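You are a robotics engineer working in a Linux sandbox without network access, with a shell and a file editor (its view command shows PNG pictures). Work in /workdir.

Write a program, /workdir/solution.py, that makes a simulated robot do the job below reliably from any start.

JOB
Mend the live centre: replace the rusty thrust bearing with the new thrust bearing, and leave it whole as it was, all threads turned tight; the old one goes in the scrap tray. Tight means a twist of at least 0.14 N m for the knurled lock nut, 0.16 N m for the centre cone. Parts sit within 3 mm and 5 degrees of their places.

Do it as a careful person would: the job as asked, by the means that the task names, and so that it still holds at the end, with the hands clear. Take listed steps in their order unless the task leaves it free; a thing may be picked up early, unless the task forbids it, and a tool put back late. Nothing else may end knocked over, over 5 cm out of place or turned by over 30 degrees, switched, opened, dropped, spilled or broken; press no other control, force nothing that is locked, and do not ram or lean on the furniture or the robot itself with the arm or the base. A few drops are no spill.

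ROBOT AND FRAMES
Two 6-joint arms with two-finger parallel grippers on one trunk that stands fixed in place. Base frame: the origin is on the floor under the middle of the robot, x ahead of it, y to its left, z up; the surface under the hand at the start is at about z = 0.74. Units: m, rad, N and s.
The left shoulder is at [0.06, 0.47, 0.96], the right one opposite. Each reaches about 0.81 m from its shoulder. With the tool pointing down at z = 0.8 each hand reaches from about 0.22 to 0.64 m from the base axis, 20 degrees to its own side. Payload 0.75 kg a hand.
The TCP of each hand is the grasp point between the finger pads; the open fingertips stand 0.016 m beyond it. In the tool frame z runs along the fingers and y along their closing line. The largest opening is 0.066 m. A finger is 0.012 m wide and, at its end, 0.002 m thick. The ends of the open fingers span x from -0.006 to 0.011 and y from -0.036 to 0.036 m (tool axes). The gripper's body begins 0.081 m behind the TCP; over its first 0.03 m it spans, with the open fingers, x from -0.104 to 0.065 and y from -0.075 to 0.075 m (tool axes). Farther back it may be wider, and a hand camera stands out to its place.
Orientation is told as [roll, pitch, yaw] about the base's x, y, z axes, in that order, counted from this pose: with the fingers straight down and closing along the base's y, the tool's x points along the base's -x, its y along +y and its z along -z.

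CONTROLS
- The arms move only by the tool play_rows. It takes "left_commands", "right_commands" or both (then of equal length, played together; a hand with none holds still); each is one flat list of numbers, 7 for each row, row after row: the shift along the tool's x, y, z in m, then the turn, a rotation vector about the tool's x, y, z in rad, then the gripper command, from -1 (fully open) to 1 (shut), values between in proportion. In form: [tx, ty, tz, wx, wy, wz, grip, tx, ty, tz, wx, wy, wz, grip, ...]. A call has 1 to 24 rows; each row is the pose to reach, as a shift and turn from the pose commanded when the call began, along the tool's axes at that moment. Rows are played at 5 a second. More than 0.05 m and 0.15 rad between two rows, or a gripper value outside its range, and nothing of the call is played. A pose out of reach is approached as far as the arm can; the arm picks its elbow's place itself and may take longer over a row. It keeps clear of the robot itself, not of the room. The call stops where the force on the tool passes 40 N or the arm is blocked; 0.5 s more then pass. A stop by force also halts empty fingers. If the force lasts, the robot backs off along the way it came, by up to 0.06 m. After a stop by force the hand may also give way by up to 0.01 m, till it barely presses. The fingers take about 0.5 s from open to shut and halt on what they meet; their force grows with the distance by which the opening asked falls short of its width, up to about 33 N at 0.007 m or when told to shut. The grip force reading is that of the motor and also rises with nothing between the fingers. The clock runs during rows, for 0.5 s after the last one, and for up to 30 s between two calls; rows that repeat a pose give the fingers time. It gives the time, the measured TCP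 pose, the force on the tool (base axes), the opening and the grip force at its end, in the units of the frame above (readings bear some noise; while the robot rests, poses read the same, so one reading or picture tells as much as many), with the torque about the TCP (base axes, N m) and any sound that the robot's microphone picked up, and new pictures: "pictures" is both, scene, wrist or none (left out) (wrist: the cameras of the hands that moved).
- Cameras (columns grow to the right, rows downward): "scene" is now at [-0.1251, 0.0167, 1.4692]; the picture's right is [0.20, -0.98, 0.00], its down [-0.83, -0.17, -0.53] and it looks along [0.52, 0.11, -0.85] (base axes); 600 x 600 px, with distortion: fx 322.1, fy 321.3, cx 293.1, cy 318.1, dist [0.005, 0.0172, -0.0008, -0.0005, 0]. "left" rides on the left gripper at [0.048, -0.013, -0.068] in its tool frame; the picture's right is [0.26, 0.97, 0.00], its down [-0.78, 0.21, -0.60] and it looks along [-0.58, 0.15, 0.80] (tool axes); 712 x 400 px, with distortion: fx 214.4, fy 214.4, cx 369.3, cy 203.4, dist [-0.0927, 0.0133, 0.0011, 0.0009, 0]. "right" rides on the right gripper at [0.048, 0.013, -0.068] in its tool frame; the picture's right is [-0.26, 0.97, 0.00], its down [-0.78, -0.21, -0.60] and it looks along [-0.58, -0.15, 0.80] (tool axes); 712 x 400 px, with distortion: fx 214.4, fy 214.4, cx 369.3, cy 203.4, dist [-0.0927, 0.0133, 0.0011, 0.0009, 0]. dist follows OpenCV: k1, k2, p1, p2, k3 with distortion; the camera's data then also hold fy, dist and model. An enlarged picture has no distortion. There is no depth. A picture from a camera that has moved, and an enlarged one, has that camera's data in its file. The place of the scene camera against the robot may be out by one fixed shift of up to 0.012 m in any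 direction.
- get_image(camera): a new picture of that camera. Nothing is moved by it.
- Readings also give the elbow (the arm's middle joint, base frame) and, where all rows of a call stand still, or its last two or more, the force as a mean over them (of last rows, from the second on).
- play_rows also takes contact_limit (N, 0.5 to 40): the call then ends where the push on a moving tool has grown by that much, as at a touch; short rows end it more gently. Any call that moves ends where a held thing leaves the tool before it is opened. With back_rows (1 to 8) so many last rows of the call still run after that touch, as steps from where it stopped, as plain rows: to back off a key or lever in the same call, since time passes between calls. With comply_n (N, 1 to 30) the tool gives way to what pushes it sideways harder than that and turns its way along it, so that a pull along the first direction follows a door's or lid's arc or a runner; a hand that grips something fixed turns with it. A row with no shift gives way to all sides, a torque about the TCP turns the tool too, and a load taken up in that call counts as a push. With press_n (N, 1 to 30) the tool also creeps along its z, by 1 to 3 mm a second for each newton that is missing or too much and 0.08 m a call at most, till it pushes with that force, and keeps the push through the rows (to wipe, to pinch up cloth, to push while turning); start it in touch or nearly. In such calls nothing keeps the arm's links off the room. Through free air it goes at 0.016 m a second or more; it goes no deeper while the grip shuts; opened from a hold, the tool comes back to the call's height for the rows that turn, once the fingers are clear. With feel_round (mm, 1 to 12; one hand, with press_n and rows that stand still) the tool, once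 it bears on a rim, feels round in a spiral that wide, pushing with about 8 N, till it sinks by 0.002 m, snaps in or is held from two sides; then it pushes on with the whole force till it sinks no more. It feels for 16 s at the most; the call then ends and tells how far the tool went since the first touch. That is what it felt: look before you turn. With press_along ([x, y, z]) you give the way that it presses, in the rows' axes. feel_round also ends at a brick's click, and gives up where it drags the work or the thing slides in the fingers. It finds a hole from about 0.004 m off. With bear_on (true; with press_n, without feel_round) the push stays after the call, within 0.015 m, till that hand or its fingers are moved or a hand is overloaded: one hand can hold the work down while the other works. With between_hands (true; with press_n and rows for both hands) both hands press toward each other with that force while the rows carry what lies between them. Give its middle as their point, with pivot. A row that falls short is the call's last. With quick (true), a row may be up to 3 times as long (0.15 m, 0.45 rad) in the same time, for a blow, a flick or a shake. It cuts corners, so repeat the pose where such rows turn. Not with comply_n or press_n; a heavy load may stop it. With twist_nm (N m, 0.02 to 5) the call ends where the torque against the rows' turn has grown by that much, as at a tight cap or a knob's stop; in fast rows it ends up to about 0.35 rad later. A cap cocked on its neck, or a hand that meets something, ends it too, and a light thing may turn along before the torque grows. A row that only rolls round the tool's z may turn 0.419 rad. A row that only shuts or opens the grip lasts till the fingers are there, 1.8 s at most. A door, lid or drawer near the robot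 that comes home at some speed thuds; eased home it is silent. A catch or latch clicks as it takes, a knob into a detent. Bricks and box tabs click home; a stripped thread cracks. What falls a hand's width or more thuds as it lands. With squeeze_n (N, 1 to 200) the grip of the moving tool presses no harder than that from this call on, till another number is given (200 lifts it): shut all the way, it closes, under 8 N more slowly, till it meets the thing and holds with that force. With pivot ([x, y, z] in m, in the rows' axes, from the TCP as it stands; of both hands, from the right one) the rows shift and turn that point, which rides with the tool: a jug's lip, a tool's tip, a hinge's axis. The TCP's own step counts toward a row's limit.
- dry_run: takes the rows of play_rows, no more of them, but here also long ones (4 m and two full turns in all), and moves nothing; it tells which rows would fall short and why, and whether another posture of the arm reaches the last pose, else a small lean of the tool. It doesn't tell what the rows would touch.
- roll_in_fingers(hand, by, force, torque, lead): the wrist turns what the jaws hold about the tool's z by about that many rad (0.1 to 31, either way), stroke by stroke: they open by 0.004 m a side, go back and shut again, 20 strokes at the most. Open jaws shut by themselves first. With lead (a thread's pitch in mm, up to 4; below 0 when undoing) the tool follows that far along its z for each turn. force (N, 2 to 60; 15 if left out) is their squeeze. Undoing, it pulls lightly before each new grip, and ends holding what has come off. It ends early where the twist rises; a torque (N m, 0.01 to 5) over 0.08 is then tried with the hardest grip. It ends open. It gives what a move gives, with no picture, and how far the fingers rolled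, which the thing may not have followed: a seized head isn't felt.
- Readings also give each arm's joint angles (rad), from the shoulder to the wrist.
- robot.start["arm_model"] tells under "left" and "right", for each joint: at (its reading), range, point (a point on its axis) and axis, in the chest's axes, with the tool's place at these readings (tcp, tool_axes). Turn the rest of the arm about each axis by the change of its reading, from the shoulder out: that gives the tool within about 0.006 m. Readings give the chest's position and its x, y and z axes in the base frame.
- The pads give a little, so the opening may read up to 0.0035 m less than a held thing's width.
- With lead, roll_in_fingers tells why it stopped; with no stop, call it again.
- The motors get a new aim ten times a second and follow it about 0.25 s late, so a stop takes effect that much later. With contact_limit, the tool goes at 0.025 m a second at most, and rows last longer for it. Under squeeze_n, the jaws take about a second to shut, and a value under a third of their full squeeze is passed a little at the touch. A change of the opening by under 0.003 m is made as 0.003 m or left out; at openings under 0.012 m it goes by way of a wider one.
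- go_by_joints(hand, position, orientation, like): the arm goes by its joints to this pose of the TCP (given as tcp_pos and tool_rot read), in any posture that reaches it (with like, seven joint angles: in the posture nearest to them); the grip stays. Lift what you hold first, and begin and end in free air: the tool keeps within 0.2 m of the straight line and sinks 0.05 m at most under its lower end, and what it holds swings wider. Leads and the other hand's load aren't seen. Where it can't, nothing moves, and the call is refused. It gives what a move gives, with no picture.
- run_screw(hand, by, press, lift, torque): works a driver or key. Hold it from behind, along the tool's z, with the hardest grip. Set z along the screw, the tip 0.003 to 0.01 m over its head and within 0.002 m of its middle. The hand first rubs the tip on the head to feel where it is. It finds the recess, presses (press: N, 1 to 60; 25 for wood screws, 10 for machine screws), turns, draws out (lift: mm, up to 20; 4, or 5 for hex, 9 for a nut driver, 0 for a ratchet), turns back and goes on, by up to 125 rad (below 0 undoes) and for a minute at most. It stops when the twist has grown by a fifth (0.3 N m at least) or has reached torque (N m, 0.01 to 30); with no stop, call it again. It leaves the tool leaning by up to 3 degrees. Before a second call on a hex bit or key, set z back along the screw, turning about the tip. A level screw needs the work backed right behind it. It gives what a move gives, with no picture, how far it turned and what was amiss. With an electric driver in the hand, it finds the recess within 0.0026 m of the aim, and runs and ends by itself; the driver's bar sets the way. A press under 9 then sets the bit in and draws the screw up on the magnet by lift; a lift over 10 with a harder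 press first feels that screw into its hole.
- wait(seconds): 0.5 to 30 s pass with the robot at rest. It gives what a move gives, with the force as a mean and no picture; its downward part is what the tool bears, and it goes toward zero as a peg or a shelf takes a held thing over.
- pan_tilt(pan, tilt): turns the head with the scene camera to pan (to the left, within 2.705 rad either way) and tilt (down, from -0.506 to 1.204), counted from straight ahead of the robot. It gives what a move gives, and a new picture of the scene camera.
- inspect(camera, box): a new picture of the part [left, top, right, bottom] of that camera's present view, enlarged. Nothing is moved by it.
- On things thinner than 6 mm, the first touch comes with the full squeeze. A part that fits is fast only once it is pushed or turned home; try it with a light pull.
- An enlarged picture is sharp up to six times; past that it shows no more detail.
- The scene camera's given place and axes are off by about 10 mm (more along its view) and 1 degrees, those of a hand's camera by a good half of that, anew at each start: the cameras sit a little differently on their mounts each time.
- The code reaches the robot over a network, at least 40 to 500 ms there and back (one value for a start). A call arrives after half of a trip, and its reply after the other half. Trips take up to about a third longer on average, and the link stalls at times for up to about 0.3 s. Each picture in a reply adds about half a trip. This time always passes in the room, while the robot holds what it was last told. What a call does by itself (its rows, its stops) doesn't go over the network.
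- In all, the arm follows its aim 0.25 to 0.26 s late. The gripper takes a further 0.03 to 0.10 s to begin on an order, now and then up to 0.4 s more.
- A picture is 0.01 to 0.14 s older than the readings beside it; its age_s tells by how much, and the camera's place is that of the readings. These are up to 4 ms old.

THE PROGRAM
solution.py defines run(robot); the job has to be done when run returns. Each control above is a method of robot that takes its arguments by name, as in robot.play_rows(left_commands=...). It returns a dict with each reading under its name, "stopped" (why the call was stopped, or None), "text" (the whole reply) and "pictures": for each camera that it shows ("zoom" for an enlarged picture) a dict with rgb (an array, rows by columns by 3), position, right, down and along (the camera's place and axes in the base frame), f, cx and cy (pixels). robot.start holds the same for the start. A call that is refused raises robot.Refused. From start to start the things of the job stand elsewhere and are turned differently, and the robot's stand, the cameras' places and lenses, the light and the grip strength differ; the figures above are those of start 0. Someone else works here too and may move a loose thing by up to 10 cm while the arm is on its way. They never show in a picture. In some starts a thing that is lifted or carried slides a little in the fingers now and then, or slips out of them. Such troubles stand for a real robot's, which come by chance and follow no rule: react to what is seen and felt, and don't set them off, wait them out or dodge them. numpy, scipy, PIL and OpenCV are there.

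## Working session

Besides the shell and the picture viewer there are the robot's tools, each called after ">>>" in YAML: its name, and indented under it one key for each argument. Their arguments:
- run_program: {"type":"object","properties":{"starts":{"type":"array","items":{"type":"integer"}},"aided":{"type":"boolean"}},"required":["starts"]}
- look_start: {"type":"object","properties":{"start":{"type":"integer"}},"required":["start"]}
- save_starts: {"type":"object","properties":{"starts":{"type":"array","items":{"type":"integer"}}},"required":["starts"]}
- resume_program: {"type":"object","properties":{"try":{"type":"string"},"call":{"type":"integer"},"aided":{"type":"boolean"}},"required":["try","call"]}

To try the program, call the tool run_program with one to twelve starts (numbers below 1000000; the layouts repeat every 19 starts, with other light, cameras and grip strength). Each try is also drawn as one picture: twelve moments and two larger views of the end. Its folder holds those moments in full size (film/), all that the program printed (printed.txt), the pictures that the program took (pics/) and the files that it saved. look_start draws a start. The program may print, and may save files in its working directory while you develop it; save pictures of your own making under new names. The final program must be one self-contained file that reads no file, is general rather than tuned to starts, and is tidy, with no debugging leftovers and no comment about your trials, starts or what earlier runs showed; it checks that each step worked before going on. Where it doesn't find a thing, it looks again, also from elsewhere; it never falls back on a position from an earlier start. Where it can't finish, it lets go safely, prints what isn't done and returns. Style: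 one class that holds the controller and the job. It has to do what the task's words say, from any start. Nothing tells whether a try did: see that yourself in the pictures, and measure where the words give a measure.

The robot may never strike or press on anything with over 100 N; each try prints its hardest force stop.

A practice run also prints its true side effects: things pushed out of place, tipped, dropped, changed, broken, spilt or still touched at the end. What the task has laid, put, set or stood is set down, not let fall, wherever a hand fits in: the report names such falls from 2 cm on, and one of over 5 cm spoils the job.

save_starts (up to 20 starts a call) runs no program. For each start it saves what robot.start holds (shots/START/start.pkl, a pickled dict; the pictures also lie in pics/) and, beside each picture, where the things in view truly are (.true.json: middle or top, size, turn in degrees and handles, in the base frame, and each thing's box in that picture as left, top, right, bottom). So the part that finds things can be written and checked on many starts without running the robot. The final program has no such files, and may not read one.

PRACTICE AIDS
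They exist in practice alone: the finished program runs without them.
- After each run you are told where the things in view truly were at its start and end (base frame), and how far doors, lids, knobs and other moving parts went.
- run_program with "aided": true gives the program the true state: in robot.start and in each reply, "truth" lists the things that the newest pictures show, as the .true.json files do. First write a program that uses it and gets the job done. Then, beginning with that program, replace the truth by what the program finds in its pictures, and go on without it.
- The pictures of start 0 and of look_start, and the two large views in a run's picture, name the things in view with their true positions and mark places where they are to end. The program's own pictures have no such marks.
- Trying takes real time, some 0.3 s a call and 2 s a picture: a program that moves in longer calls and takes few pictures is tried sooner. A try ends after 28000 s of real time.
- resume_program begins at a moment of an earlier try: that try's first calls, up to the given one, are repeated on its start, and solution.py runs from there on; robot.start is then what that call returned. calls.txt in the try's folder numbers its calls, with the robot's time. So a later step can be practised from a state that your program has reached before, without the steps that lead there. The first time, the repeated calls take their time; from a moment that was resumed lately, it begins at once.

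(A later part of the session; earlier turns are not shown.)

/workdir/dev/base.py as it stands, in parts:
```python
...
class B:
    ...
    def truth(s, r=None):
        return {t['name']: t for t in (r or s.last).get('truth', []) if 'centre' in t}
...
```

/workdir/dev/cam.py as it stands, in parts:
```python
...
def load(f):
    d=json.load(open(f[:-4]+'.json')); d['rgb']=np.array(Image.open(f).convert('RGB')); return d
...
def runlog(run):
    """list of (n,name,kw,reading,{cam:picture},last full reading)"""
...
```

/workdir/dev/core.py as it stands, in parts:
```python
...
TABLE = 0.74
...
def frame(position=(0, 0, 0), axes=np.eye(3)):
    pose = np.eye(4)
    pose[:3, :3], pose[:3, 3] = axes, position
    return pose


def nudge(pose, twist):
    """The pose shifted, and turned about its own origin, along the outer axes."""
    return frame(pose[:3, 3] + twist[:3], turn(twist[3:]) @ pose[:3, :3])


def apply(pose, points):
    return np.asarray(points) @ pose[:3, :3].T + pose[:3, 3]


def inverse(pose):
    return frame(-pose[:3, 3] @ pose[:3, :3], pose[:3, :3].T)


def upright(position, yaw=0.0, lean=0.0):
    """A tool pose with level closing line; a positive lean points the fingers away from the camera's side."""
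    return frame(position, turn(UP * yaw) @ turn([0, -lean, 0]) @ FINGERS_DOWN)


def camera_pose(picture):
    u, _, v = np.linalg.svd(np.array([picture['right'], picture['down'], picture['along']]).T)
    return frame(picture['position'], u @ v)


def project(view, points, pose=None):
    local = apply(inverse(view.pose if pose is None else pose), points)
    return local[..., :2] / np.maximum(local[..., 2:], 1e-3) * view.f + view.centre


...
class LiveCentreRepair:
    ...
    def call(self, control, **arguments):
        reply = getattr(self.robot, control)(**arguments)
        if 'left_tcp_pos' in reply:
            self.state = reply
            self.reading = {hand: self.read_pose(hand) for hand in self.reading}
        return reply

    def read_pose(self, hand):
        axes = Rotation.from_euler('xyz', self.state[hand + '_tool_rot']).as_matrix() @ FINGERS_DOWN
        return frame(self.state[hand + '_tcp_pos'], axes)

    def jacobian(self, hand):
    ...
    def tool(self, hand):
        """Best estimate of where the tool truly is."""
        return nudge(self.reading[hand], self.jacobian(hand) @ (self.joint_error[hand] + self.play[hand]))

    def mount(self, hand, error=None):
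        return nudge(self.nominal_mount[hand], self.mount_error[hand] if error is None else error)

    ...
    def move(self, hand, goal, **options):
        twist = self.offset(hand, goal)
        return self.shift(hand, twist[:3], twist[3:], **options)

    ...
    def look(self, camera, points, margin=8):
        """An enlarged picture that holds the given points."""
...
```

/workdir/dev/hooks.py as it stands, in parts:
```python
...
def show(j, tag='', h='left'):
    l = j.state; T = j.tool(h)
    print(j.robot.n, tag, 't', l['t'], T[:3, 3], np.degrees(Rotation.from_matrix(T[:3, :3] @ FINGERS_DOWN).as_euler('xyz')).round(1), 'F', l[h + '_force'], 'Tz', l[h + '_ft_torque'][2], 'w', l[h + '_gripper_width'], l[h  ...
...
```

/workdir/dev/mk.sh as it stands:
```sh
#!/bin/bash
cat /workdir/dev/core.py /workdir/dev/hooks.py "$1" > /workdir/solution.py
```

View /workdir/start0/pics/000_scene.png

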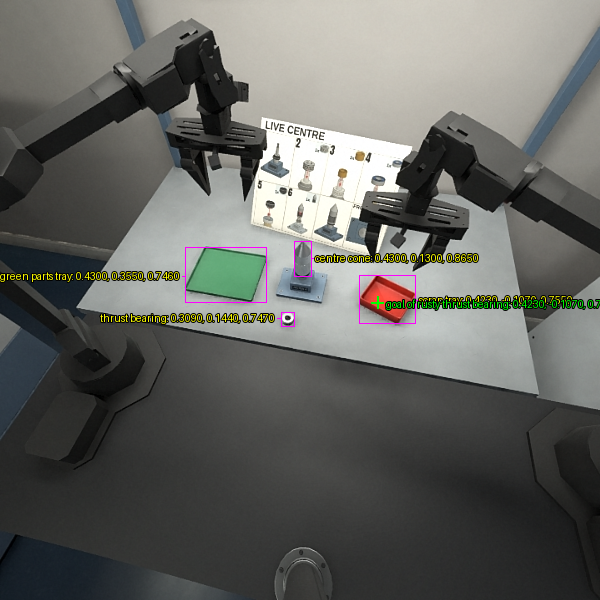

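```bash
cd /workdir; python3 -c "
import sys; sys.path.insert(0,'dev')
from cam import *
L=runlog('runs/011_start0')
for n,name,kw,d,p,last in L:
    if p and n>195: print(n,name,kw.get('camera'),kw.get('box'),list(p.values())[0].split('/')[-1],last['left_tcp_pos'],last['left_gripper_width'])
"
```

```text
196 inspect left [271, 0, 464, 208] 231_zoom.png [0.4281, 0.1258, 0.8961] 0.0454
200 inspect left [295, 93, 460, 256] 236_zoom.png [0.4267, 0.1309, 0.9043] 0.0258
203 inspect left [295, 93, 460, 256] 239_zoom.png [0.4269, 0.1301, 0.9135] 0.0258
204 inspect left [291, 26, 455, 177] 240_zoom.png [0.4269, 0.1301, 0.9135] 0.0258
207 inspect left [295, 93, 460, 256] 243_zoom.png [0.382, 0.306, 0.7911] 0.0258
211 inspect left [296, 51, 482, 228] 248_zoom.png [0.3764, 0.3074, 0.7982] 0.0479
215 inspect left [298, 11, 463, 163] 252_zoom.png [0.4336, 0.13, 0.9252] 0.0508
217 inspect left [300, 17, 467, 170] 254_zoom.png [0.4311, 0.1261, 0.9165] 0.0508
218 inspect scene [243, 205, 343, 305] 255_zoom.png [0.4311, 0.1261, 0.9165] 0.0508
220 inspect left [287, 10, 485, 189] 257_zoom.png [0.4309, 0.1272, 0.8741] 0.0508
222 inspect left [282, 10, 484, 193] 259_zoom.png [0.4303, 0.1291, 0.8691] 0.0508
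224 inspect left [284, 9, 486, 192] 262_zoom.png [0.4317, 0.1284, 0.8701] 0.0508
226 inspect left [282, 11, 485, 194] 264_zoom.png [0.4302, 0.1291, 0.8684] 0.0508
228 inspect left [285, 9, 486, 191] 266_zoom.png [0.431, 0.128, 0.8709] 0.0508
230 inspect left [281, 11, 484, 194] 268_zoom.png [0.4295, 0.1293, 0.8679] 0.0508
231 inspect left [295, 93, 460, 256] 269_zoom.png [0.4295, 0.1293, 0.8679] 0.0508
233 inspect left [295, 93, 460, 256] 271_zoom.png [0.4295, 0.1289, 0.8679] 0.0309
235 inspect left [295, 93, 460, 256] 273_zoom.png [0.4273, 0.1316, 0.9041] 0.0309
236 inspect left [287, 24, 457, 180] 274_zoom.png [0.4273, 0.1316, 0.9041] 0.0309
239 inspect left [295, 93, 460, 256] 278_zoom.png [0.4334, 0.3059, 0.7905] 0.0309
243 inspect left [295, 44, 489, 229] 282_zoom.png [0.4294, 0.3073, 0.7921] 0.0481
247 inspect left [301, 6, 466, 160] 286_zoom.png [0.4355, 0.1291, 0.9269] 0.051
249 inspect left [298, 18, 465, 170] 288_zoom.png [0.4307, 0.1268, 0.9165] 0.051
250 inspect scene [243, 205, 343, 305] 289_zoom.png [0.4307, 0.1268, 0.9165] 0.051
252 inspect left [281, 7, 494, 198] 291_zoom.png [0.4312, 0.1268, 0.8585] 0.051
254 inspect left [279, 6, 494, 200] 294_zoom.png [0.4312, 0.1282, 0.8558] 0.051
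255 inspect left [295, 93, 460, 256] 295_zoom.png [0.4312, 0.1282, 0.8558] 0.051
257 inspect left [295, 93, 460, 256] 297_zoom.png [0.4299, 0.129, 0.8532] 0.0302
259 inspect left [295, 93, 460, 256] 299_zoom.png [0.4265, 0.1288, 0.8611] 0.0214
260 inspect left [277, 20, 482, 203] 300_zoom.png [0.4265, 0.1288, 0.8611] 0.0214
263 inspect left [295, 93, 460, 256] 303_zoom.png [0.4819, 0.3091, 0.7798] 0.0
267 inspect left [284, 49, 478, 235] 307_zoom.png [0.477, 0.3117, 0.7904] 0.0475
271 inspect left [300, 6, 464, 159] 311_zoom.png [0.4371, 0.1303, 0.9284] 0.0504
273 inspect left [300, 17, 467, 170] 314_zoom.png [0.4306, 0.1258, 0.918] 0.0504
274 inspect scene [243, 205, 343, 305] 315_zoom.png [0.4306, 0.1258, 0.918] 0.0504
276 inspect left [275, 1, 505, 207] 317_zoom.png [0.4314, 0.1275, 0.8433] 0.0504
278 inspect left [272, 4, 503, 210] 319_zoom.png [0.4305, 0.1285, 0.8409] 0.0504
280 inspect left [272, 1, 505, 210] 321_zoom.png [0.4312, 0.1288, 0.8401] 0.0504
281 inspect left [295, 93, 460, 256] 322_zoom.png [0.4312, 0.1288, 0.8401] 0.0504
283 inspect left [295, 93, 460, 256] 324_zoom.png [0.4311, 0.1289, 0.8397] 0.0304
285 inspect left [295, 93, 460, 256] 326_zoom.png [0.4283, 0.1316, 0.9006] 0.0304
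286 inspect left [285, 22, 458, 181] 327_zoom.png [0.4283, 0.1316, 0.9006] 0.0304
289 inspect left [295, 93, 460, 256] 330_zoom.png [0.3856, 0.3876, 0.7884] 0.0304
293 inspect left [298, 39, 490, 224] 335_zoom.png [0.3809, 0.387, 0.7959] 0.0485
296 inspect left [297, 10, 461, 164] 338_zoom.png [0.4319, 0.1312, 0.9244] 0.0485
297 inspect scene [243, 205, 343, 305] 339_zoom.png [0.4319, 0.1312, 0.9244] 0.0485
299 inspect left [293, 28, 493, 157] 341_zoom.png [0.3422, 0.1264, 0.858] 0.0485
300 inspect left [301, 122, 419, 270] 342_zoom.png [0.3422, 0.1264, 0.858] 0.0485
```

```bash
cd /workdir; cat dev/mont.py; P=runs/011_start0/pics; python3 dev/mont.py /tmp/m1.png 3 600 $P/236_zoom.png $P/239_zoom.png $P/240_zoom.png $P/248_zoom.png $P/269_zoom.png $P/273_zoom.png $P/282_zoom.png $P/295_zoom.png $P/297_zoom.png $P/322_zoom.png $P/326_zoom.png $P/335_zoom.png; python3 dev/mont.py /tmp/m2.png 3 600 $P/255_zoom.png $P/289_zoom.png $P/339_zoom.png $P/338_zoom.png $P/341_zoom.png $P/342_zoom.png
```

```text
import sys,numpy as np
from PIL import Image,ImageDraw
# usage: mont.py out cols width files...
out,cols,w=sys.argv[1],int(sys.argv[2]),int(sys.argv[3]); fs=sys.argv[4:]
ims=[]
for f in fs:
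    i=Image.open(f).convert('RGB'); i=i.resize((w,int(i.height*w/i.width)),Image.LANCZOS); ImageDraw.Draw(i).text((3,3),f.split('/')[-1],fill=(255,255,0)); ims.append(i)
rows=[ims[k:k+cols] for k in range(0,len(ims),cols)]
H=sum(max(i.height for i in r) for r in rows); M=Image.new('RGB',(w*min(cols,len(ims)),H)); y=0
for r in rows:
    for k,i in enumerate(r): M.paste(i,(k*w,y))
    y+=max(i.height for i in r)
M.save(out)
```

View /tmp/m1.png

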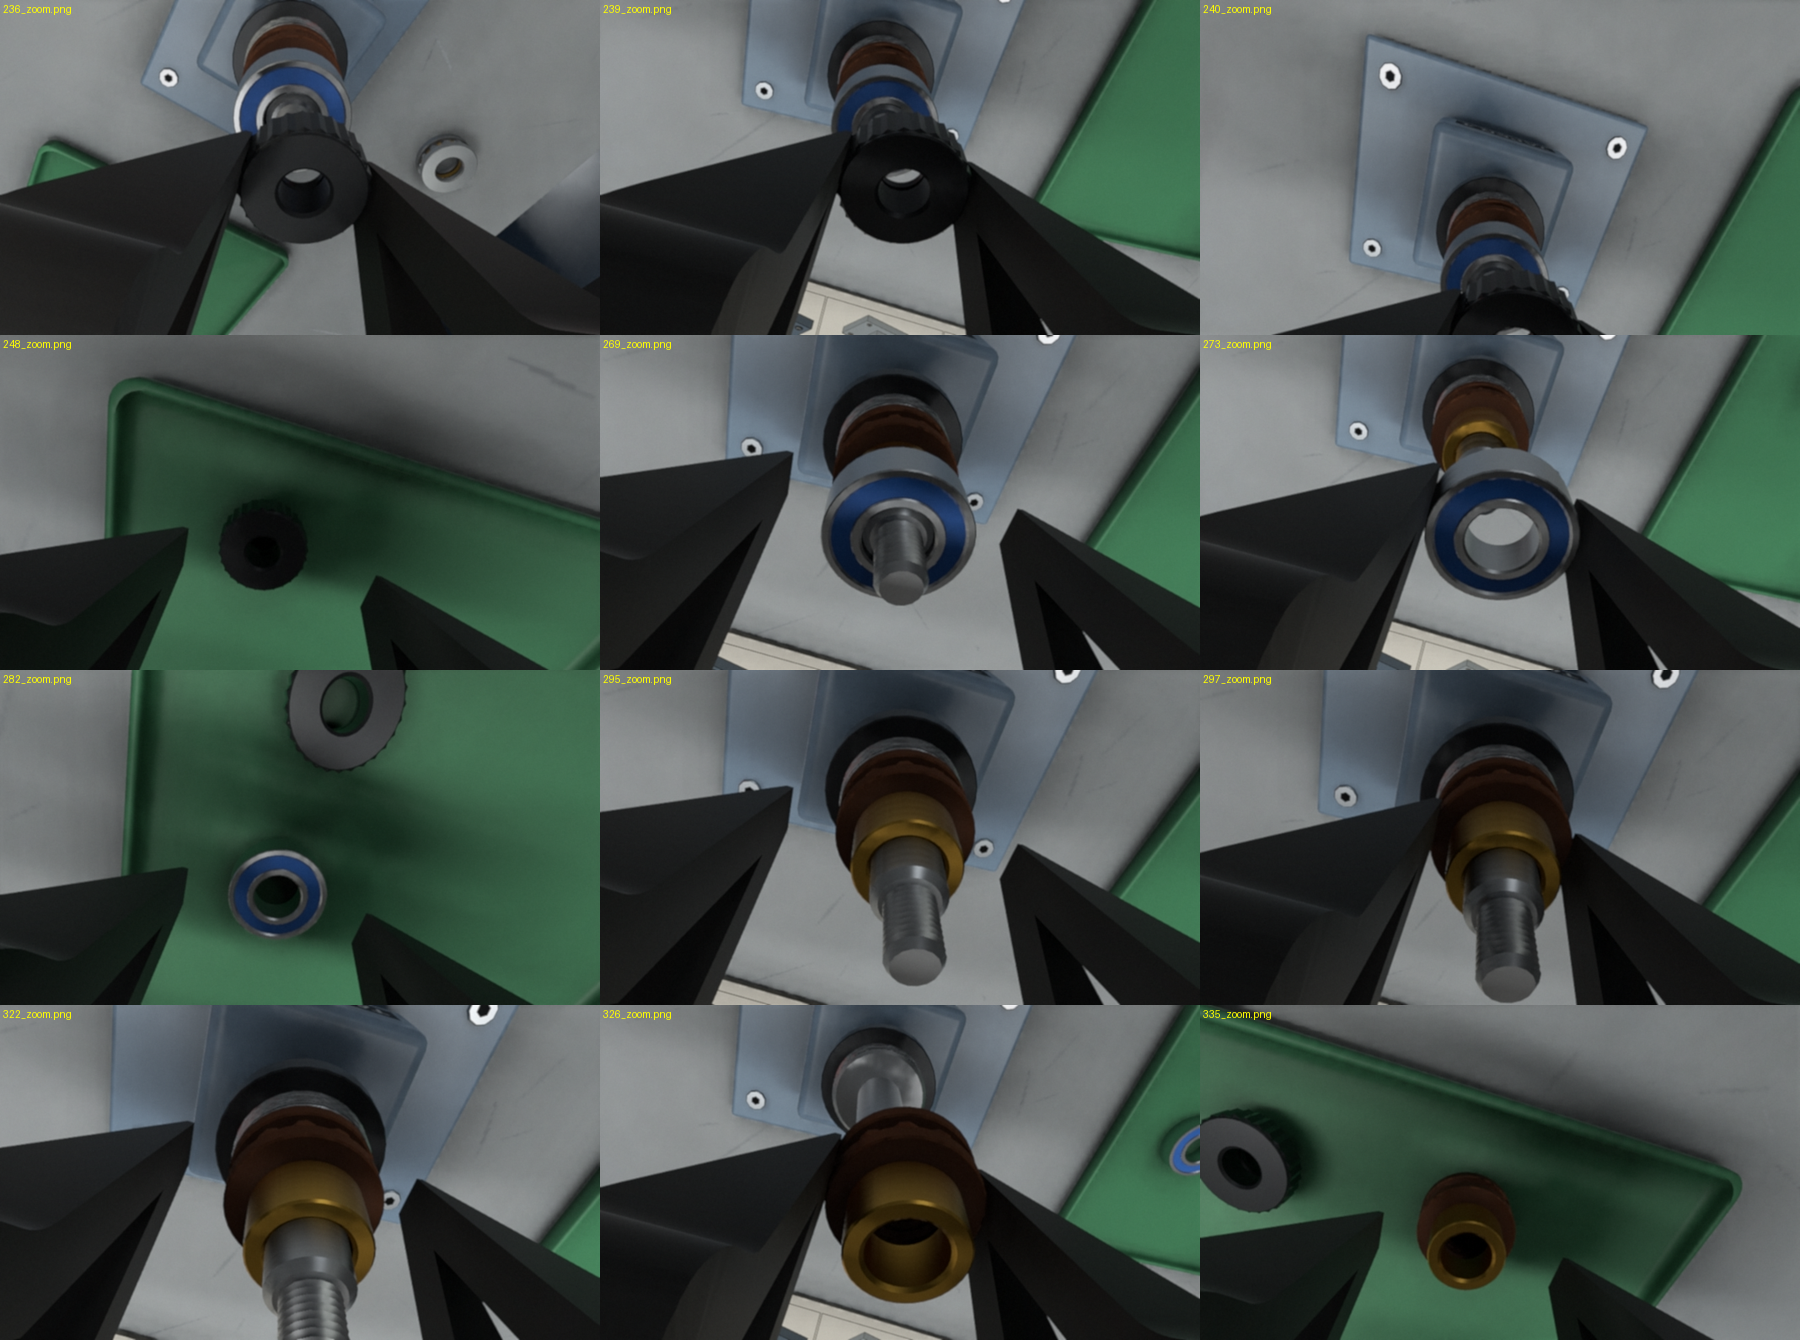

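View /tmp/m2.png

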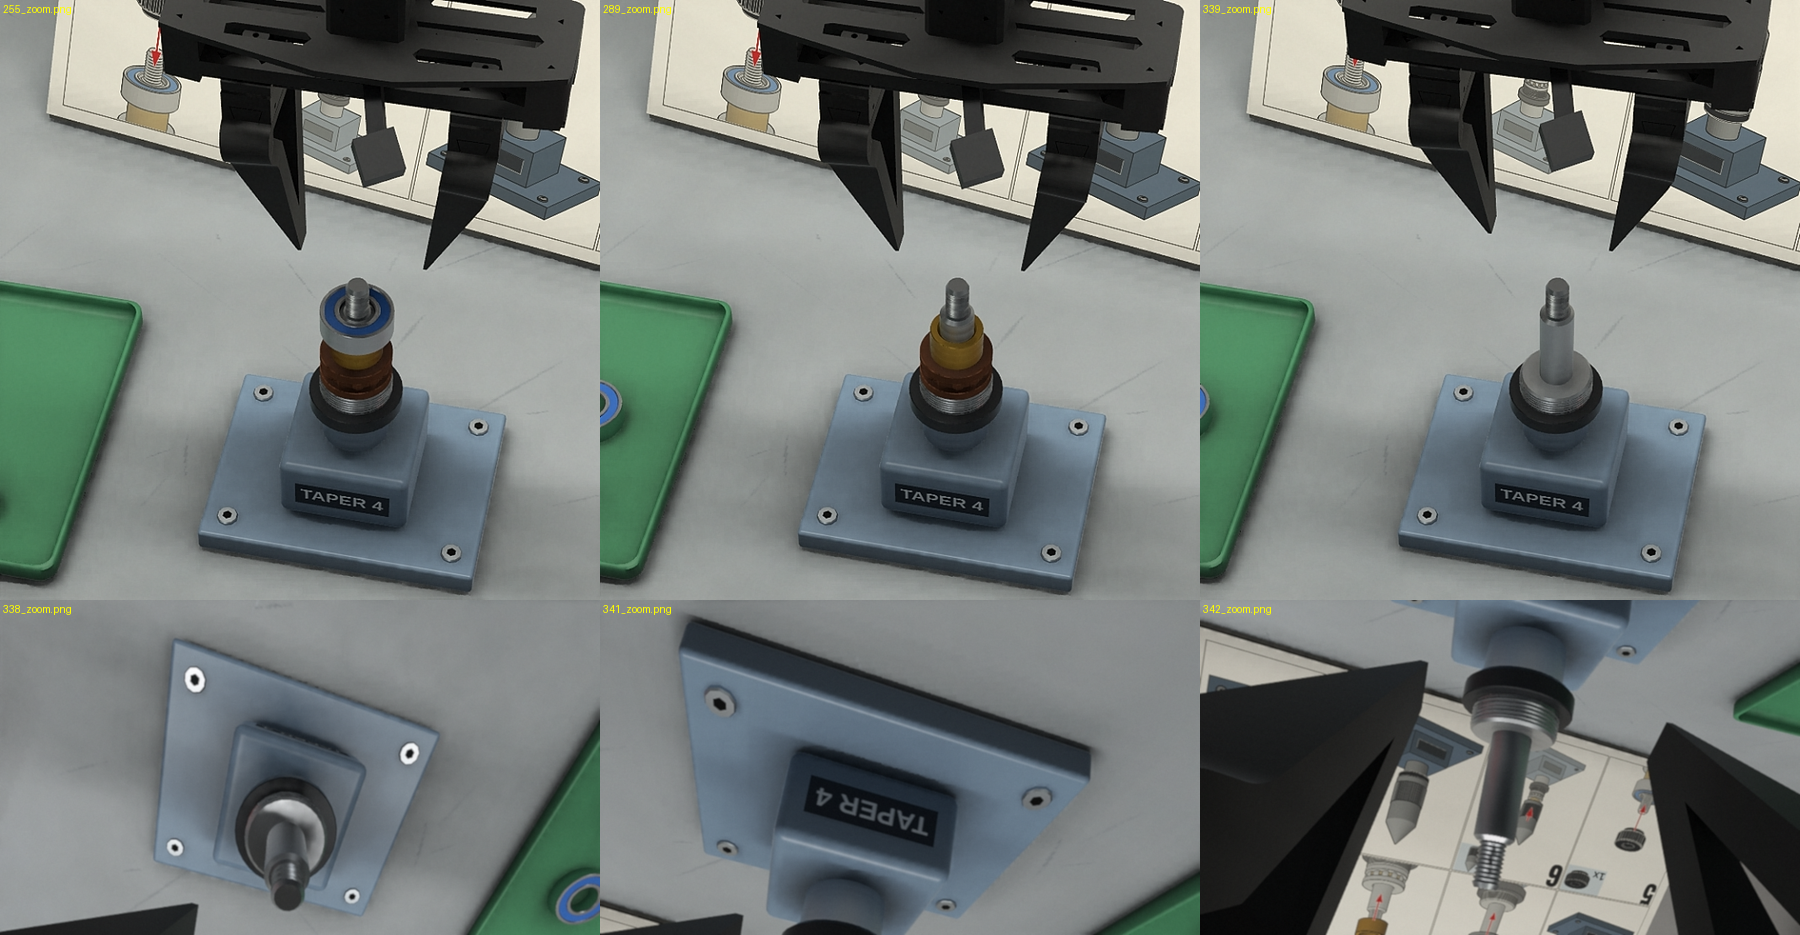

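```bash
cd /workdir
cat > dev/off.py <<'E'
import sys,pickle,importlib.util,numpy as np,cv2
sys.path.insert(0,'/workdir/dev')
import cam
from core import *
import core
np.set_printoptions(precision=4,suppress=True,linewidth=170)
def views(run):
    L=cam.runlog('/workdir/runs/'+run); out={}; truth={}
    for k,(n,name,kw,d,p,last) in enumerate(L):
        for t in d.get('truth') or []:
            if 'centre' in t: truth[t['name']]=t
        if name!='inspect' or not p: continue
        def make(k=k,d=d,p=p,last=last,kw=kw,truth=dict(truth)):
            j=LiveCentreRepair.__new__(LiveCentreRepair); j.__dict__.update(L[min(k+1,len(L)-1)][3]['job']); j.state=last
            j.reading={h:j.read_pose(h) for h in ('left','right')}
            pic=cam.load(p['zoom']); pic.update(d['cams']['zoom']); c=kw['camera']
            v=SimpleNamespace(camera=c,rgb=pic['rgb'],f=pic['f'],centre=np.array([pic['cx'],pic['cy']]),file=p['zoom'],truth=truth)
            if c=='scene': v.reading=camera_pose(pic); v.pose=nudge(v.reading,j.scene_error)
            else:
                v.reading=j.reading[c]=camera_pose(pic)@inverse(j.nominal_mount[c]); v.jacobian=j.jacobian(c); v.pose=j.tool(c)@j.mount(c)
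            return j,v
        out[n]=make
    return out
def draw(v,curves,scale=1,gain=1.0,col=(255,0,0)):
    im=np.clip(255*(v.rgb/255.)**(1/gain),0,255).astype('u1'); im=cv2.resize(im,None,fx=scale,fy=scale,interpolation=cv2.INTER_CUBIC)
    for c in curves:
        for q in (project(v,np.reshape(c,(-1,3)))+0.5)*scale-0.5:
            if np.isfinite(q).all() and abs(q).max()<1e4: cv2.circle(im,(int(round(q[0]*16)),int(round(q[1]*16))),12,col,-1,cv2.LINE_AA,4)
    return im
def circ(pose,r,h,n=48):
    a=np.arange(n)*2*np.pi/n; return apply(pose,np.c_[r*np.cos(a),r*np.sin(a),a*0+h])
def sheet(ims,cols,f):
    H=max(i.shape[0] for i in ims); W=max(i.shape[1] for i in ims); M=np.zeros((H*-(-len(ims)//cols),W*cols,3),'u1')
    for k,i in enumerate(ims): M[k//cols*H:k//cols*H+i.shape[0],k%cols*W:k%cols*W+i.shape[1]]=i
    cv2.imwrite(f,M[...,::-1])
E
cat > /tmp/a.py <<'E'
import sys; sys.path.insert(0,'/workdir/dev')
from off import *
V=views('011_start0'); P=frame([.43,.13,0]); ims=[]
for n,cs in ((231,[(.016,.8635),(.0075,.8635),(.016,.8525),(.0035,.88),(.005,.8785)]),(255,[(.0115,.8525),(.0075,.8525),(.0115,.8385),(.016,.8385),(.007,.861),(.0035,.88)]),(281,[(.0115,.8525),(.0075,.8525),(.016,.8385),(.016,.8235),(.021,.813)]),(300,[(.0035,.88),(.007,.861),(.007,.8235),(.0165,.8235),(.021,.813),(.021,.805)])):
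    j,v=V[n](); im=draw(v,[circ(P,*c,n=24) for c in cs],2,1.4); ims.append(im[:,300:1150])
sheet(ims,2,'/tmp/m1.png')
E
python3 /tmp/a.py
```

```text
(no output)
```

View /tmp/m1.png

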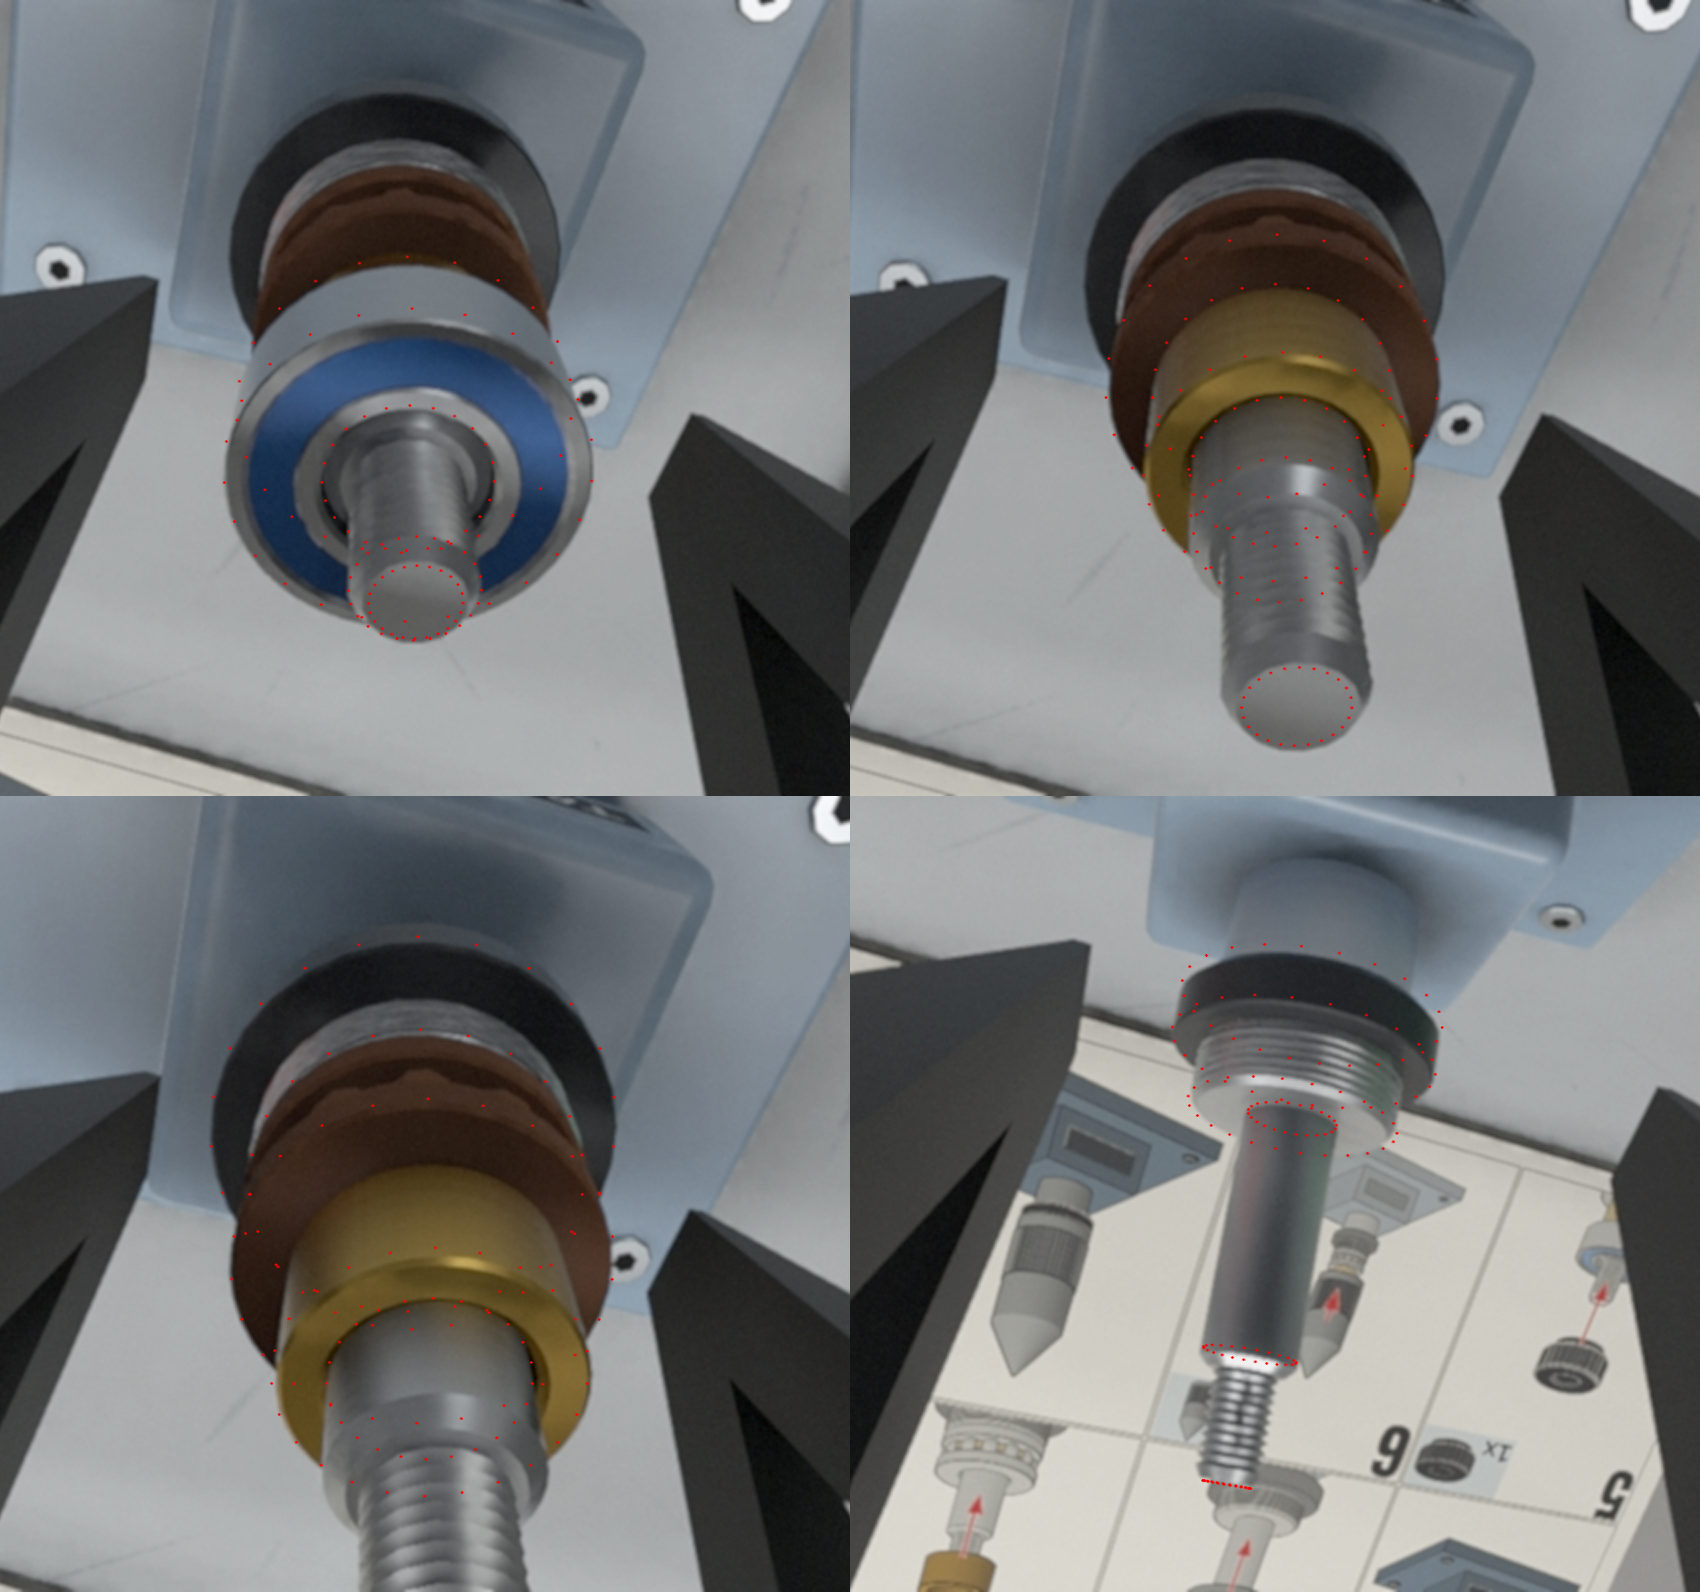

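```bash
cd /workdir; cat > /tmp/a.py <<'E'
import pickle,json,numpy as np,glob
np.set_printoptions(precision=2,suppress=True,linewidth=220)
for s in range(19):
    d=pickle.load(open(f'shots/{s}/start.pkl','rb')); T={}
    for f in glob.glob(f'shots/{s}/pics/*.true.json'):
        t=json.load(open(f)); t=t if isinstance(t,list) else t.get('things',t)
        for x in t:
            if 'centre' in x: T[x['name']]=x
    g=lambda n:(np.array(T[n]['centre'][:2]+[T[n]['yaw']]) if n in T else None)
    print(s,np.array(d['left_tcp_pos']),np.array(d['left_tool_rot']),np.array(d['right_tcp_pos']),np.array(d['right_tool_rot'])[2:],'cam',np.array(d['pictures']['scene']['position']),int(d['pictures']['scene']['f']),np.array(d['head pan, tilt']),'C',g('centre cone')[:2],'S',g('scrap tray'),'N',g('thrust bearing'),'L',g('leaflet'))
print(d.keys()); print(d['pictures']['scene'].keys())
E
python3 /tmp/a.py
```

```text
0 [0.33 0.25 1.11] [ 0.01  0.01 -0.  ] [ 0.28 -0.07  1.07] [0.] cam [-0.13  0.02  1.47] 322 [0.2  1.01] C [0.43 0.13] S [ 0.42 -0.11 67.  ] N [  0.31   0.14 104.  ] L None
1 [0.29 0.2  1.14] [ 0.01  0.01 -0.  ] [ 0.28 -0.04  1.07] [0.01] cam [-0.11  0.    1.49] 278 [0.01 0.83] C [0.43 0.18] S [0.36 0.04 9.  ] N [  0.51   0.07 124.  ] L None
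2 [0.31 0.17 1.12] [ 0.01  0.01 -0.  ] [ 0.28 -0.07  1.07] [0.01] cam [-0.12 -0.01  1.47] 230 [-0.09  0.99] C [0.43 0.13] S [   0.45   -0.09 -126.  ] N [   0.54    0.04 -177.  ] L None
3 [0.39 0.26 1.07] [ 0.01  0.01 -0.  ] [ 0.29 -0.03  1.07] [0.] cam [-0.11  0.01  1.48] 318 [0.05 0.84] C [0.48 0.18] S [ 0.45 -0.07 47.  ] N [ 0.55  0.11 99.  ] L None
4 [0.34 0.24 1.07] [ 0.01  0.01 -0.  ] [ 0.28 -0.09  1.07] [0.] cam [-0.13  0.03  1.47] 250 [0.4 1. ] C [0.48 0.18] S [0.51 0.   2.  ] N [ 0.39 -0.   77.  ] L None
5 [0.33 0.26 1.07] [ 0.01  0.01 -0.  ] [ 0.28 -0.05  1.07] [0.] cam [-0.13  0.03  1.47] 257 [0.33 1.01] C [0.33 0.18] S [  0.41  -0.09 -90.  ] N [ 0.27  0.   56.  ] L [  0.6    0.24 -97.  ]
6 [0.36 0.22 1.07] [ 0.01  0.01 -0.  ] [ 0.28 -0.05  1.07] [0.01] cam [-0.1   0.01  1.5 ] 273 [0.08 0.7 ] C [0.48 0.13] S [  0.54  -0.01 -68.  ] N [   0.38    0.02 -145.  ] L None
7 [0.27 0.1  1.09] [ 0.01  0.01 -0.01] [ 0.27 -0.09  1.07] [0.] cam [-0.12  0.01  1.48] 305 [0.09 0.94] C [0.38 0.13] S [  0.46  -0.14 -90.  ] N [ 0.32 -0.08  8.  ] L None
8 [0.27 0.11 1.12] [ 0.01  0.01 -0.  ] [ 0.27 -0.09  1.07] [0.] cam [-0.12  0.01  1.47] 311 [0.16 0.96] C [0.43 0.13] S [  0.51  -0.14 -90.  ] N [ 0.4 -0.1 93. ] L None
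9 [0.28 0.22 1.14] [0.01 0.01 0.  ] [ 0.28 -0.09  1.07] [0.01] cam [-0.11 -0.    1.48] 235 [-0.05  0.89] C [0.33 0.18] S [  0.41  -0.09 -90.  ] N [ 0.32 -0.04 42.  ] L None
10 [0.32 0.72 1.06] [-0.02  0.02  0.  ] [ 0.27 -0.1   1.07] [0.01] cam [-0.12  0.02  1.47] 282 [0.18 0.98] C [0.48 0.08] S [  0.45  -0.08 -58.  ] N [  0.6   -0.03 -42.  ] L None
11 [0.34 0.24 1.07] [ 0.01  0.01 -0.  ] [ 0.27 -0.09  1.07] [-0.] cam [-0.12 -0.01  1.48] 229 [-0.15  0.9 ] C [0.48 0.18] S [  0.56  -0.09 -90.  ] N [  0.48   0.02 -93.  ] L None
12 [0.35 0.23 1.07] [ 0.01  0.01 -0.  ] [ 0.28 -0.06  1.07] [0.] cam [-0.11  0.    1.48] 234 [0.   0.88] C [0.38 0.18] S [  0.46  -0.09 -90.  ] N [   0.36    0.01 -160.  ] L None
13 [0.32 0.15 1.07] [ 0.01  0.01 -0.  ] [ 0.27 -0.1   1.07] [0.] cam [-0.12 -0.01  1.48] 305 [-0.15  0.89] C [0.33 0.13] S [  0.41  -0.14 -90.  ] N [ 0.34  0.01 38.  ] L [  0.6    0.16 -94.  ]
14 [0.3  0.18 1.07] [ 0.01  0.01 -0.  ] [ 0.29 -0.03  1.07] [0.01] cam [-0.13  0.01  1.46] 287 [0.11 1.1 ] C [0.33 0.18] S [  0.41  -0.09 -90.  ] N [  0.34   0.04 -30.  ] L [  0.57   0.22 -89.  ]
15 [0.31 0.18 1.07] [ 0.01  0.01 -0.  ] [ 0.28 -0.06  1.07] [0.] cam [-0.13  0.02  1.47] 311 [0.28 1.03] C [0.33 0.18] S [  0.41  -0.09 -90.  ] N [  0.28  -0.08 112.  ] L [  0.63   0.18 -86.  ]
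16 [0.32 0.26 1.13] [ 0.01  0.01 -0.  ] [ 0.29 -0.01  1.07] [0.] cam [-0.11  0.    1.48] 263 [0.02 0.9 ] C [0.43 0.18] S [0.48 0.02 5.  ] N [ 0.33  0.1  45.  ] L None
17 [0.29 0.2  1.1 ] [ 0.01  0.01 -0.  ] [ 0.29 -0.04  1.07] [0.] cam [-0.13  0.03  1.47] 237 [0.36 0.98] C [0.43 0.18] S [ 0.49  0.03 47.  ] N [ 0.52  0.16 39.  ] L None
18 [0.29 0.3  1.17] [ 0.01  0.01 -0.  ] [ 0.29 -0.01  1.06] [0.01] cam [-0.14 -0.01  1.46] 252 [-0.09  1.14] C [0.33 0.18] S [  0.39   0.05 -91.  ] N [ 0.46  0.15 50.  ] L None
dict_keys(['stopped', 'text', 't', 'left_tcp_pos', 'left_tool_rot', 'left_force', 'left_ft_torque', 'left_gripper_width', 'left_finger_force', 'left_joint angles', 'left_elbow', 'right_tcp_pos', 'right_tool_rot', 'right_force', 'right_ft_torque', 'right_gripper_width', 'right_finger_force', 'right_joint angles', 'right_elbow', 'chest position', 'chest axes', 'head pan, tilt', 'pictures', 'arm_model'])
dict_keys(['position', 'right', 'down', 'along', 'f', 'cx', 'cy', 'fy', 'dist', 'model', 'age_s', 'rgb'])
```

```bash
cd /workdir; cat > dev/e8.py <<'E'
def go(j, tap):
    j.move('left', upright([0.3, 0.5, 1.07])); j.move('right', upright([0.3, -0.4, 1.07]))
    j.lenses['scene'].update(j.call('pan_tilt', pan=0.2, tilt=0.92)['pictures']['scene'], rgb=None)
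    def area(x0, x1, y0, y1): return [[x, y, TABLE] for x in (x0, x1) for y in (y0, y1)]
    j.look('scene', area(0.2, 0.72, -0.3, 0.6), 0)
    j.look('scene', area(0.22, 0.68, -0.25, 0.22), 0)
    j.look('scene', area(0.22, 0.68, 0.1, 0.57), 0)
    c = tap.truth['centre cone']['centre']
    j.look('scene', area(c[0] - 0.08, c[0] + 0.08, c[1] - 0.09, c[1] + 0.09), 0)
    c = tap.truth['thrust bearing']['centre']
    j.look('scene', area(c[0] - 0.03, c[0] + 0.03, c[1] - 0.03, c[1] + 0.03), 0)
    show(j)
E
dev/mk.sh dev/e8.py
```

```text
(no output)
```

>>> run_program:
  starts: [0,1,2,3,4,5,6,7,8,9]
  aided: true

```text
start 0: the program ran to its end; ended at 8 s after 8 calls; force stops 0; side effects: none; picture: runs/012_start0/film.png
truly, at the start (base frame, m): thrust bearing middle [0.309, 0.144, 0.747], turned 104.0 degrees; centre cone middle [0.43, 0.13, 0.865], turned -90.0 degrees; scrap tray top [0.423, -0.107, 0.744], turned 67.0 degrees; scrap tray middle [0.423, -0.107, 0.755], turned 67.0 degrees; green parts tray middle [0.43, 0.355, 0.746], turned -90.0 degrees
truly, at the end (base frame, m): thrust bearing middle [0.309, 0.144, 0.747], turned 104.0 degrees; centre cone middle [0.43, 0.13, 0.865], turned -90.0 degrees; scrap tray top [0.423, -0.107, 0.744], turned 67.0 degrees; green parts tray middle [0.43, 0.355, 0.746], turned -90.0 degrees; scrap tray middle [0.423, -0.107, 0.755], turned 67.0 degrees
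8  t 7.4 [0.3004 0.4996 1.0677] [-0.7  0.3  0. ] F [1.3, -0.2, 1.0] Tz 0.01 w 0.0659 0.1

start 1: the program ran to its end; ended at 9 s after 8 calls; force stops 0; side effects: none; picture: runs/012_start1/film.png
truly, at the start (base frame, m): thrust bearing middle [0.507, 0.067, 0.747], turned 124.0 degrees; centre cone middle [0.43, 0.18, 0.865], turned -90.0 degrees; scrap tray top [0.357, 0.044, 0.744], turned 9.0 degrees; scrap tray middle [0.357, 0.044, 0.755], turned 9.0 degrees
truly, at the end (base frame, m): thrust bearing middle [0.507, 0.067, 0.747], turned 124.0 degrees; centre cone middle [0.43, 0.18, 0.865], turned -90.0 degrees; scrap tray top [0.357, 0.044, 0.744], turned 9.0 degrees; green parts tray middle [0.43, 0.405, 0.746], turned -90.0 degrees
8  t 8.1 [0.3003 0.5006 1.0688] [-0.8  0.   0.1] F [2.5, 0.2, 2.0] Tz 0.03 w 0.066 0.1

start 2: the program ran to its end; ended at 8 s after 8 calls; force stops 0; side effects: none; picture: runs/012_start2/film.png
truly, at the start (base frame, m): thrust bearing middle [0.536, 0.045, 0.747], turned -177.0 degrees; centre cone middle [0.43, 0.13, 0.865], turned -90.0 degrees; scrap tray top [0.445, -0.087, 0.744], turned -126.0 degrees; scrap tray middle [0.445, -0.087, 0.755], turned -126.0 degrees; green parts tray middle [0.43, 0.355, 0.746], turned -90.0 degrees
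truly, at the end (base frame, m): thrust bearing middle [0.536, 0.045, 0.747], turned -177.0 degrees; centre cone middle [0.43, 0.13, 0.865], turned -90.0 degrees; scrap tray top [0.445, -0.087, 0.744], turned -126.0 degrees; green parts tray middle [0.43, 0.355, 0.746], turned -90.0 degrees
8  t 8.0 [0.2991 0.4999 1.0687] [-0.8  0.5 -0.1] F [3.8, -0.6, 1.5] Tz 0.04 w 0.066 0.1

start 3: the program ran to its end; ended at 9 s after 8 calls; force stops 0; side effects: none; picture: runs/012_start3/film.png
truly, at the start (base frame, m): thrust bearing middle [0.546, 0.111, 0.747], turned 99.0 degrees; centre cone middle [0.48, 0.18, 0.865], turned -90.0 degrees; scrap tray top [0.451, -0.072, 0.744], turned 47.0 degrees; scrap tray middle [0.451, -0.072, 0.755], turned 47.0 degrees; green parts tray middle [0.48, 0.405, 0.746], turned -90.0 degrees
truly, at the end (base frame, m): thrust bearing middle [0.546, 0.111, 0.747], turned 99.0 degrees; centre cone middle [0.48, 0.18, 0.865], turned -90.0 degrees; scrap tray top [0.451, -0.072, 0.744], turned 47.0 degrees; green parts tray middle [0.48, 0.405, 0.746], turned -90.0 degrees
8  t 7.7 [0.3015 0.5    1.0683] [-0.4  0.   0.2] F [3.4, 0.7, 1.0] Tz 0.03 w 0.0659 0.0

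start 4: the program ran to its end; ended at 8 s after 8 calls; force stops 0; side effects: none; picture: runs/012_start4/film.png
truly, at the start (base frame, m): thrust bearing middle [0.393, -0.002, 0.747], turned 77.0 degrees; centre cone middle [0.48, 0.18, 0.865], turned -90.0 degrees; scrap tray top [0.505, 0.004, 0.744], turned 2.0 degrees; green parts tray middle [0.48, 0.405, 0.746], turned -90.0 degrees; scrap tray middle [0.505, 0.004, 0.755], turned 2.0 degrees
truly, at the end (base frame, m): thrust bearing middle [0.393, -0.002, 0.747], turned 77.0 degrees; centre cone middle [0.48, 0.18, 0.865], turned -90.0 degrees; scrap tray top [0.505, 0.004, 0.744], turned 2.0 degrees; green parts tray middle [0.48, 0.405, 0.746], turned -90.0 degrees
8  t 7.3 [0.3018 0.4998 1.0698] [-0.7  0.  -0.2] F [3.6, 0.0, 0.6] Tz 0.05 w 0.066 0.1

start 5: the program ran to its end; ended at 9 s after 8 calls; force stops 0; side effects: none; picture: runs/012_start5/film.png
truly, at the start (base frame, m): thrust bearing middle [0.267, 0.001, 0.747], turned 56.0 degrees; centre cone middle [0.33, 0.18, 0.865], turned -90.0 degrees; scrap tray top [0.41, -0.09, 0.744], turned -90.0 degrees; scrap tray middle [0.41, -0.09, 0.755], turned -90.0 degrees; green parts tray middle [0.33, 0.405, 0.746], turned -90.0 degrees; leaflet middle [0.603, 0.24, 0.873], turned -97.0 degrees
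truly, at the end (base frame, m): thrust bearing middle [0.267, 0.001, 0.747], turned 56.0 degrees; centre cone middle [0.33, 0.18, 0.865], turned -90.0 degrees; scrap tray top [0.41, -0.09, 0.744], turned -90.0 degrees; green parts tray middle [0.33, 0.405, 0.746], turned -90.0 degrees
8  t 7.6 [0.3017 0.5011 1.0698] [-0.6  0.1 -0.1] F [3.1, 0.2, 0.8] Tz 0.0 w 0.0661 0.0

start 6: the program ran to its end; ended at 8 s after 8 calls; force stops 0; side effects: none; picture: runs/012_start6/film.png
truly, at the start (base frame, m): thrust bearing middle [0.375, 0.024, 0.747], turned -145.0 degrees; centre cone middle [0.48, 0.13, 0.865], turned -90.0 degrees; scrap tray top [0.54, -0.005, 0.744], turned -68.0 degrees; green parts tray middle [0.48, 0.355, 0.746], turned -90.0 degrees; scrap tray middle [0.54, -0.005, 0.755], turned -68.0 degrees
truly, at the end (base frame, m): thrust bearing middle [0.375, 0.024, 0.747], turned -145.0 degrees; centre cone middle [0.48, 0.13, 0.865], turned -90.0 degrees; scrap tray top [0.54, -0.005, 0.744], turned -68.0 degrees; green parts tray middle [0.48, 0.355, 0.746], turned -90.0 degrees
8  t 7.6 [0.3019 0.5008 1.0679] [-0.4  0.2  0.1] F [3.4, 0.1, 0.2] Tz 0.0 w 0.066 0.1

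start 7: the program ran to its end; ended at 10 s after 8 calls; force stops 0; side effects: none; picture: runs/012_start7/film.png
truly, at the start (base frame, m): thrust bearing middle [0.324, -0.084, 0.747], turned 8.0 degrees; centre cone middle [0.38, 0.13, 0.865], turned -90.0 degrees; scrap tray top [0.46, -0.14, 0.744], turned -90.0 degrees; scrap tray middle [0.46, -0.14, 0.755], turned -90.0 degrees; green parts tray middle [0.38, 0.355, 0.746], turned -90.0 degrees
truly, at the end (base frame, m): thrust bearing middle [0.324, -0.084, 0.747], turned 8.0 degrees; centre cone middle [0.38, 0.13, 0.865], turned -90.0 degrees; scrap tray top [0.46, -0.14, 0.744], turned -90.0 degrees; green parts tray middle [0.38, 0.355, 0.746], turned -90.0 degrees; scrap tray middle [0.46, -0.14, 0.755], turned -90.0 degrees
8  t 8.3 [0.2985 0.4996 1.069 ] [-0.9  0.  -0.1] F [-1.1, -0.2, -0.2] Tz 0.02 w 0.0661 0.0

start 8: the program ran to its end; ended at 13 s after 8 calls; force stops 0; side effects: none; picture: runs/012_start8/film.png
truly, at the start (base frame, m): thrust bearing middle [0.397, -0.098, 0.747], turned 93.0 degrees; centre cone middle [0.43, 0.13, 0.865], turned -90.0 degrees; scrap tray top [0.51, -0.14, 0.744], turned -90.0 degrees; scrap tray middle [0.51, -0.14, 0.755], turned -90.0 degrees
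truly, at the end (base frame, m): thrust bearing middle [0.397, -0.098, 0.747], turned 93.0 degrees; centre cone middle [0.43, 0.13, 0.865], turned -90.0 degrees; scrap tray top [0.51, -0.14, 0.744], turned -90.0 degrees; green parts tray middle [0.43, 0.355, 0.746], turned -90.0 degrees
8  t 9.1 [0.2988 0.4999 1.0705] [-0.8 -0.1  0. ] F [-0.4, -0.5, 2.2] Tz 0.0 w 0.066 0.0

start 9: the program ran to its end; ended at 8 s after 8 calls; force stops 0; side effects: none; picture: runs/012_start9/film.png
truly, at the start (base frame, m): thrust bearing middle [0.322, -0.042, 0.747], turned 42.0 degrees; centre cone middle [0.33, 0.18, 0.865], turned -90.0 degrees; scrap tray top [0.41, -0.09, 0.744], turned -90.0 degrees; scrap tray middle [0.41, -0.09, 0.755], turned -90.0 degrees; green parts tray middle [0.33, 0.405, 0.746], turned -90.0 degrees
truly, at the end (base frame, m): thrust bearing middle [0.322, -0.042, 0.747], turned 42.0 degrees; centre cone middle [0.33, 0.18, 0.865], turned -90.0 degrees; scrap tray top [0.41, -0.09, 0.744], turned -90.0 degrees; green parts tray middle [0.33, 0.405, 0.746], turned -90.0 degrees
8  t 7.4 [0.2995 0.4993 1.069 ] [-0.8 -0.2  0.1] F [1.4, -0.7, 2.5] Tz -0.04 w 0.0661 0.0
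```

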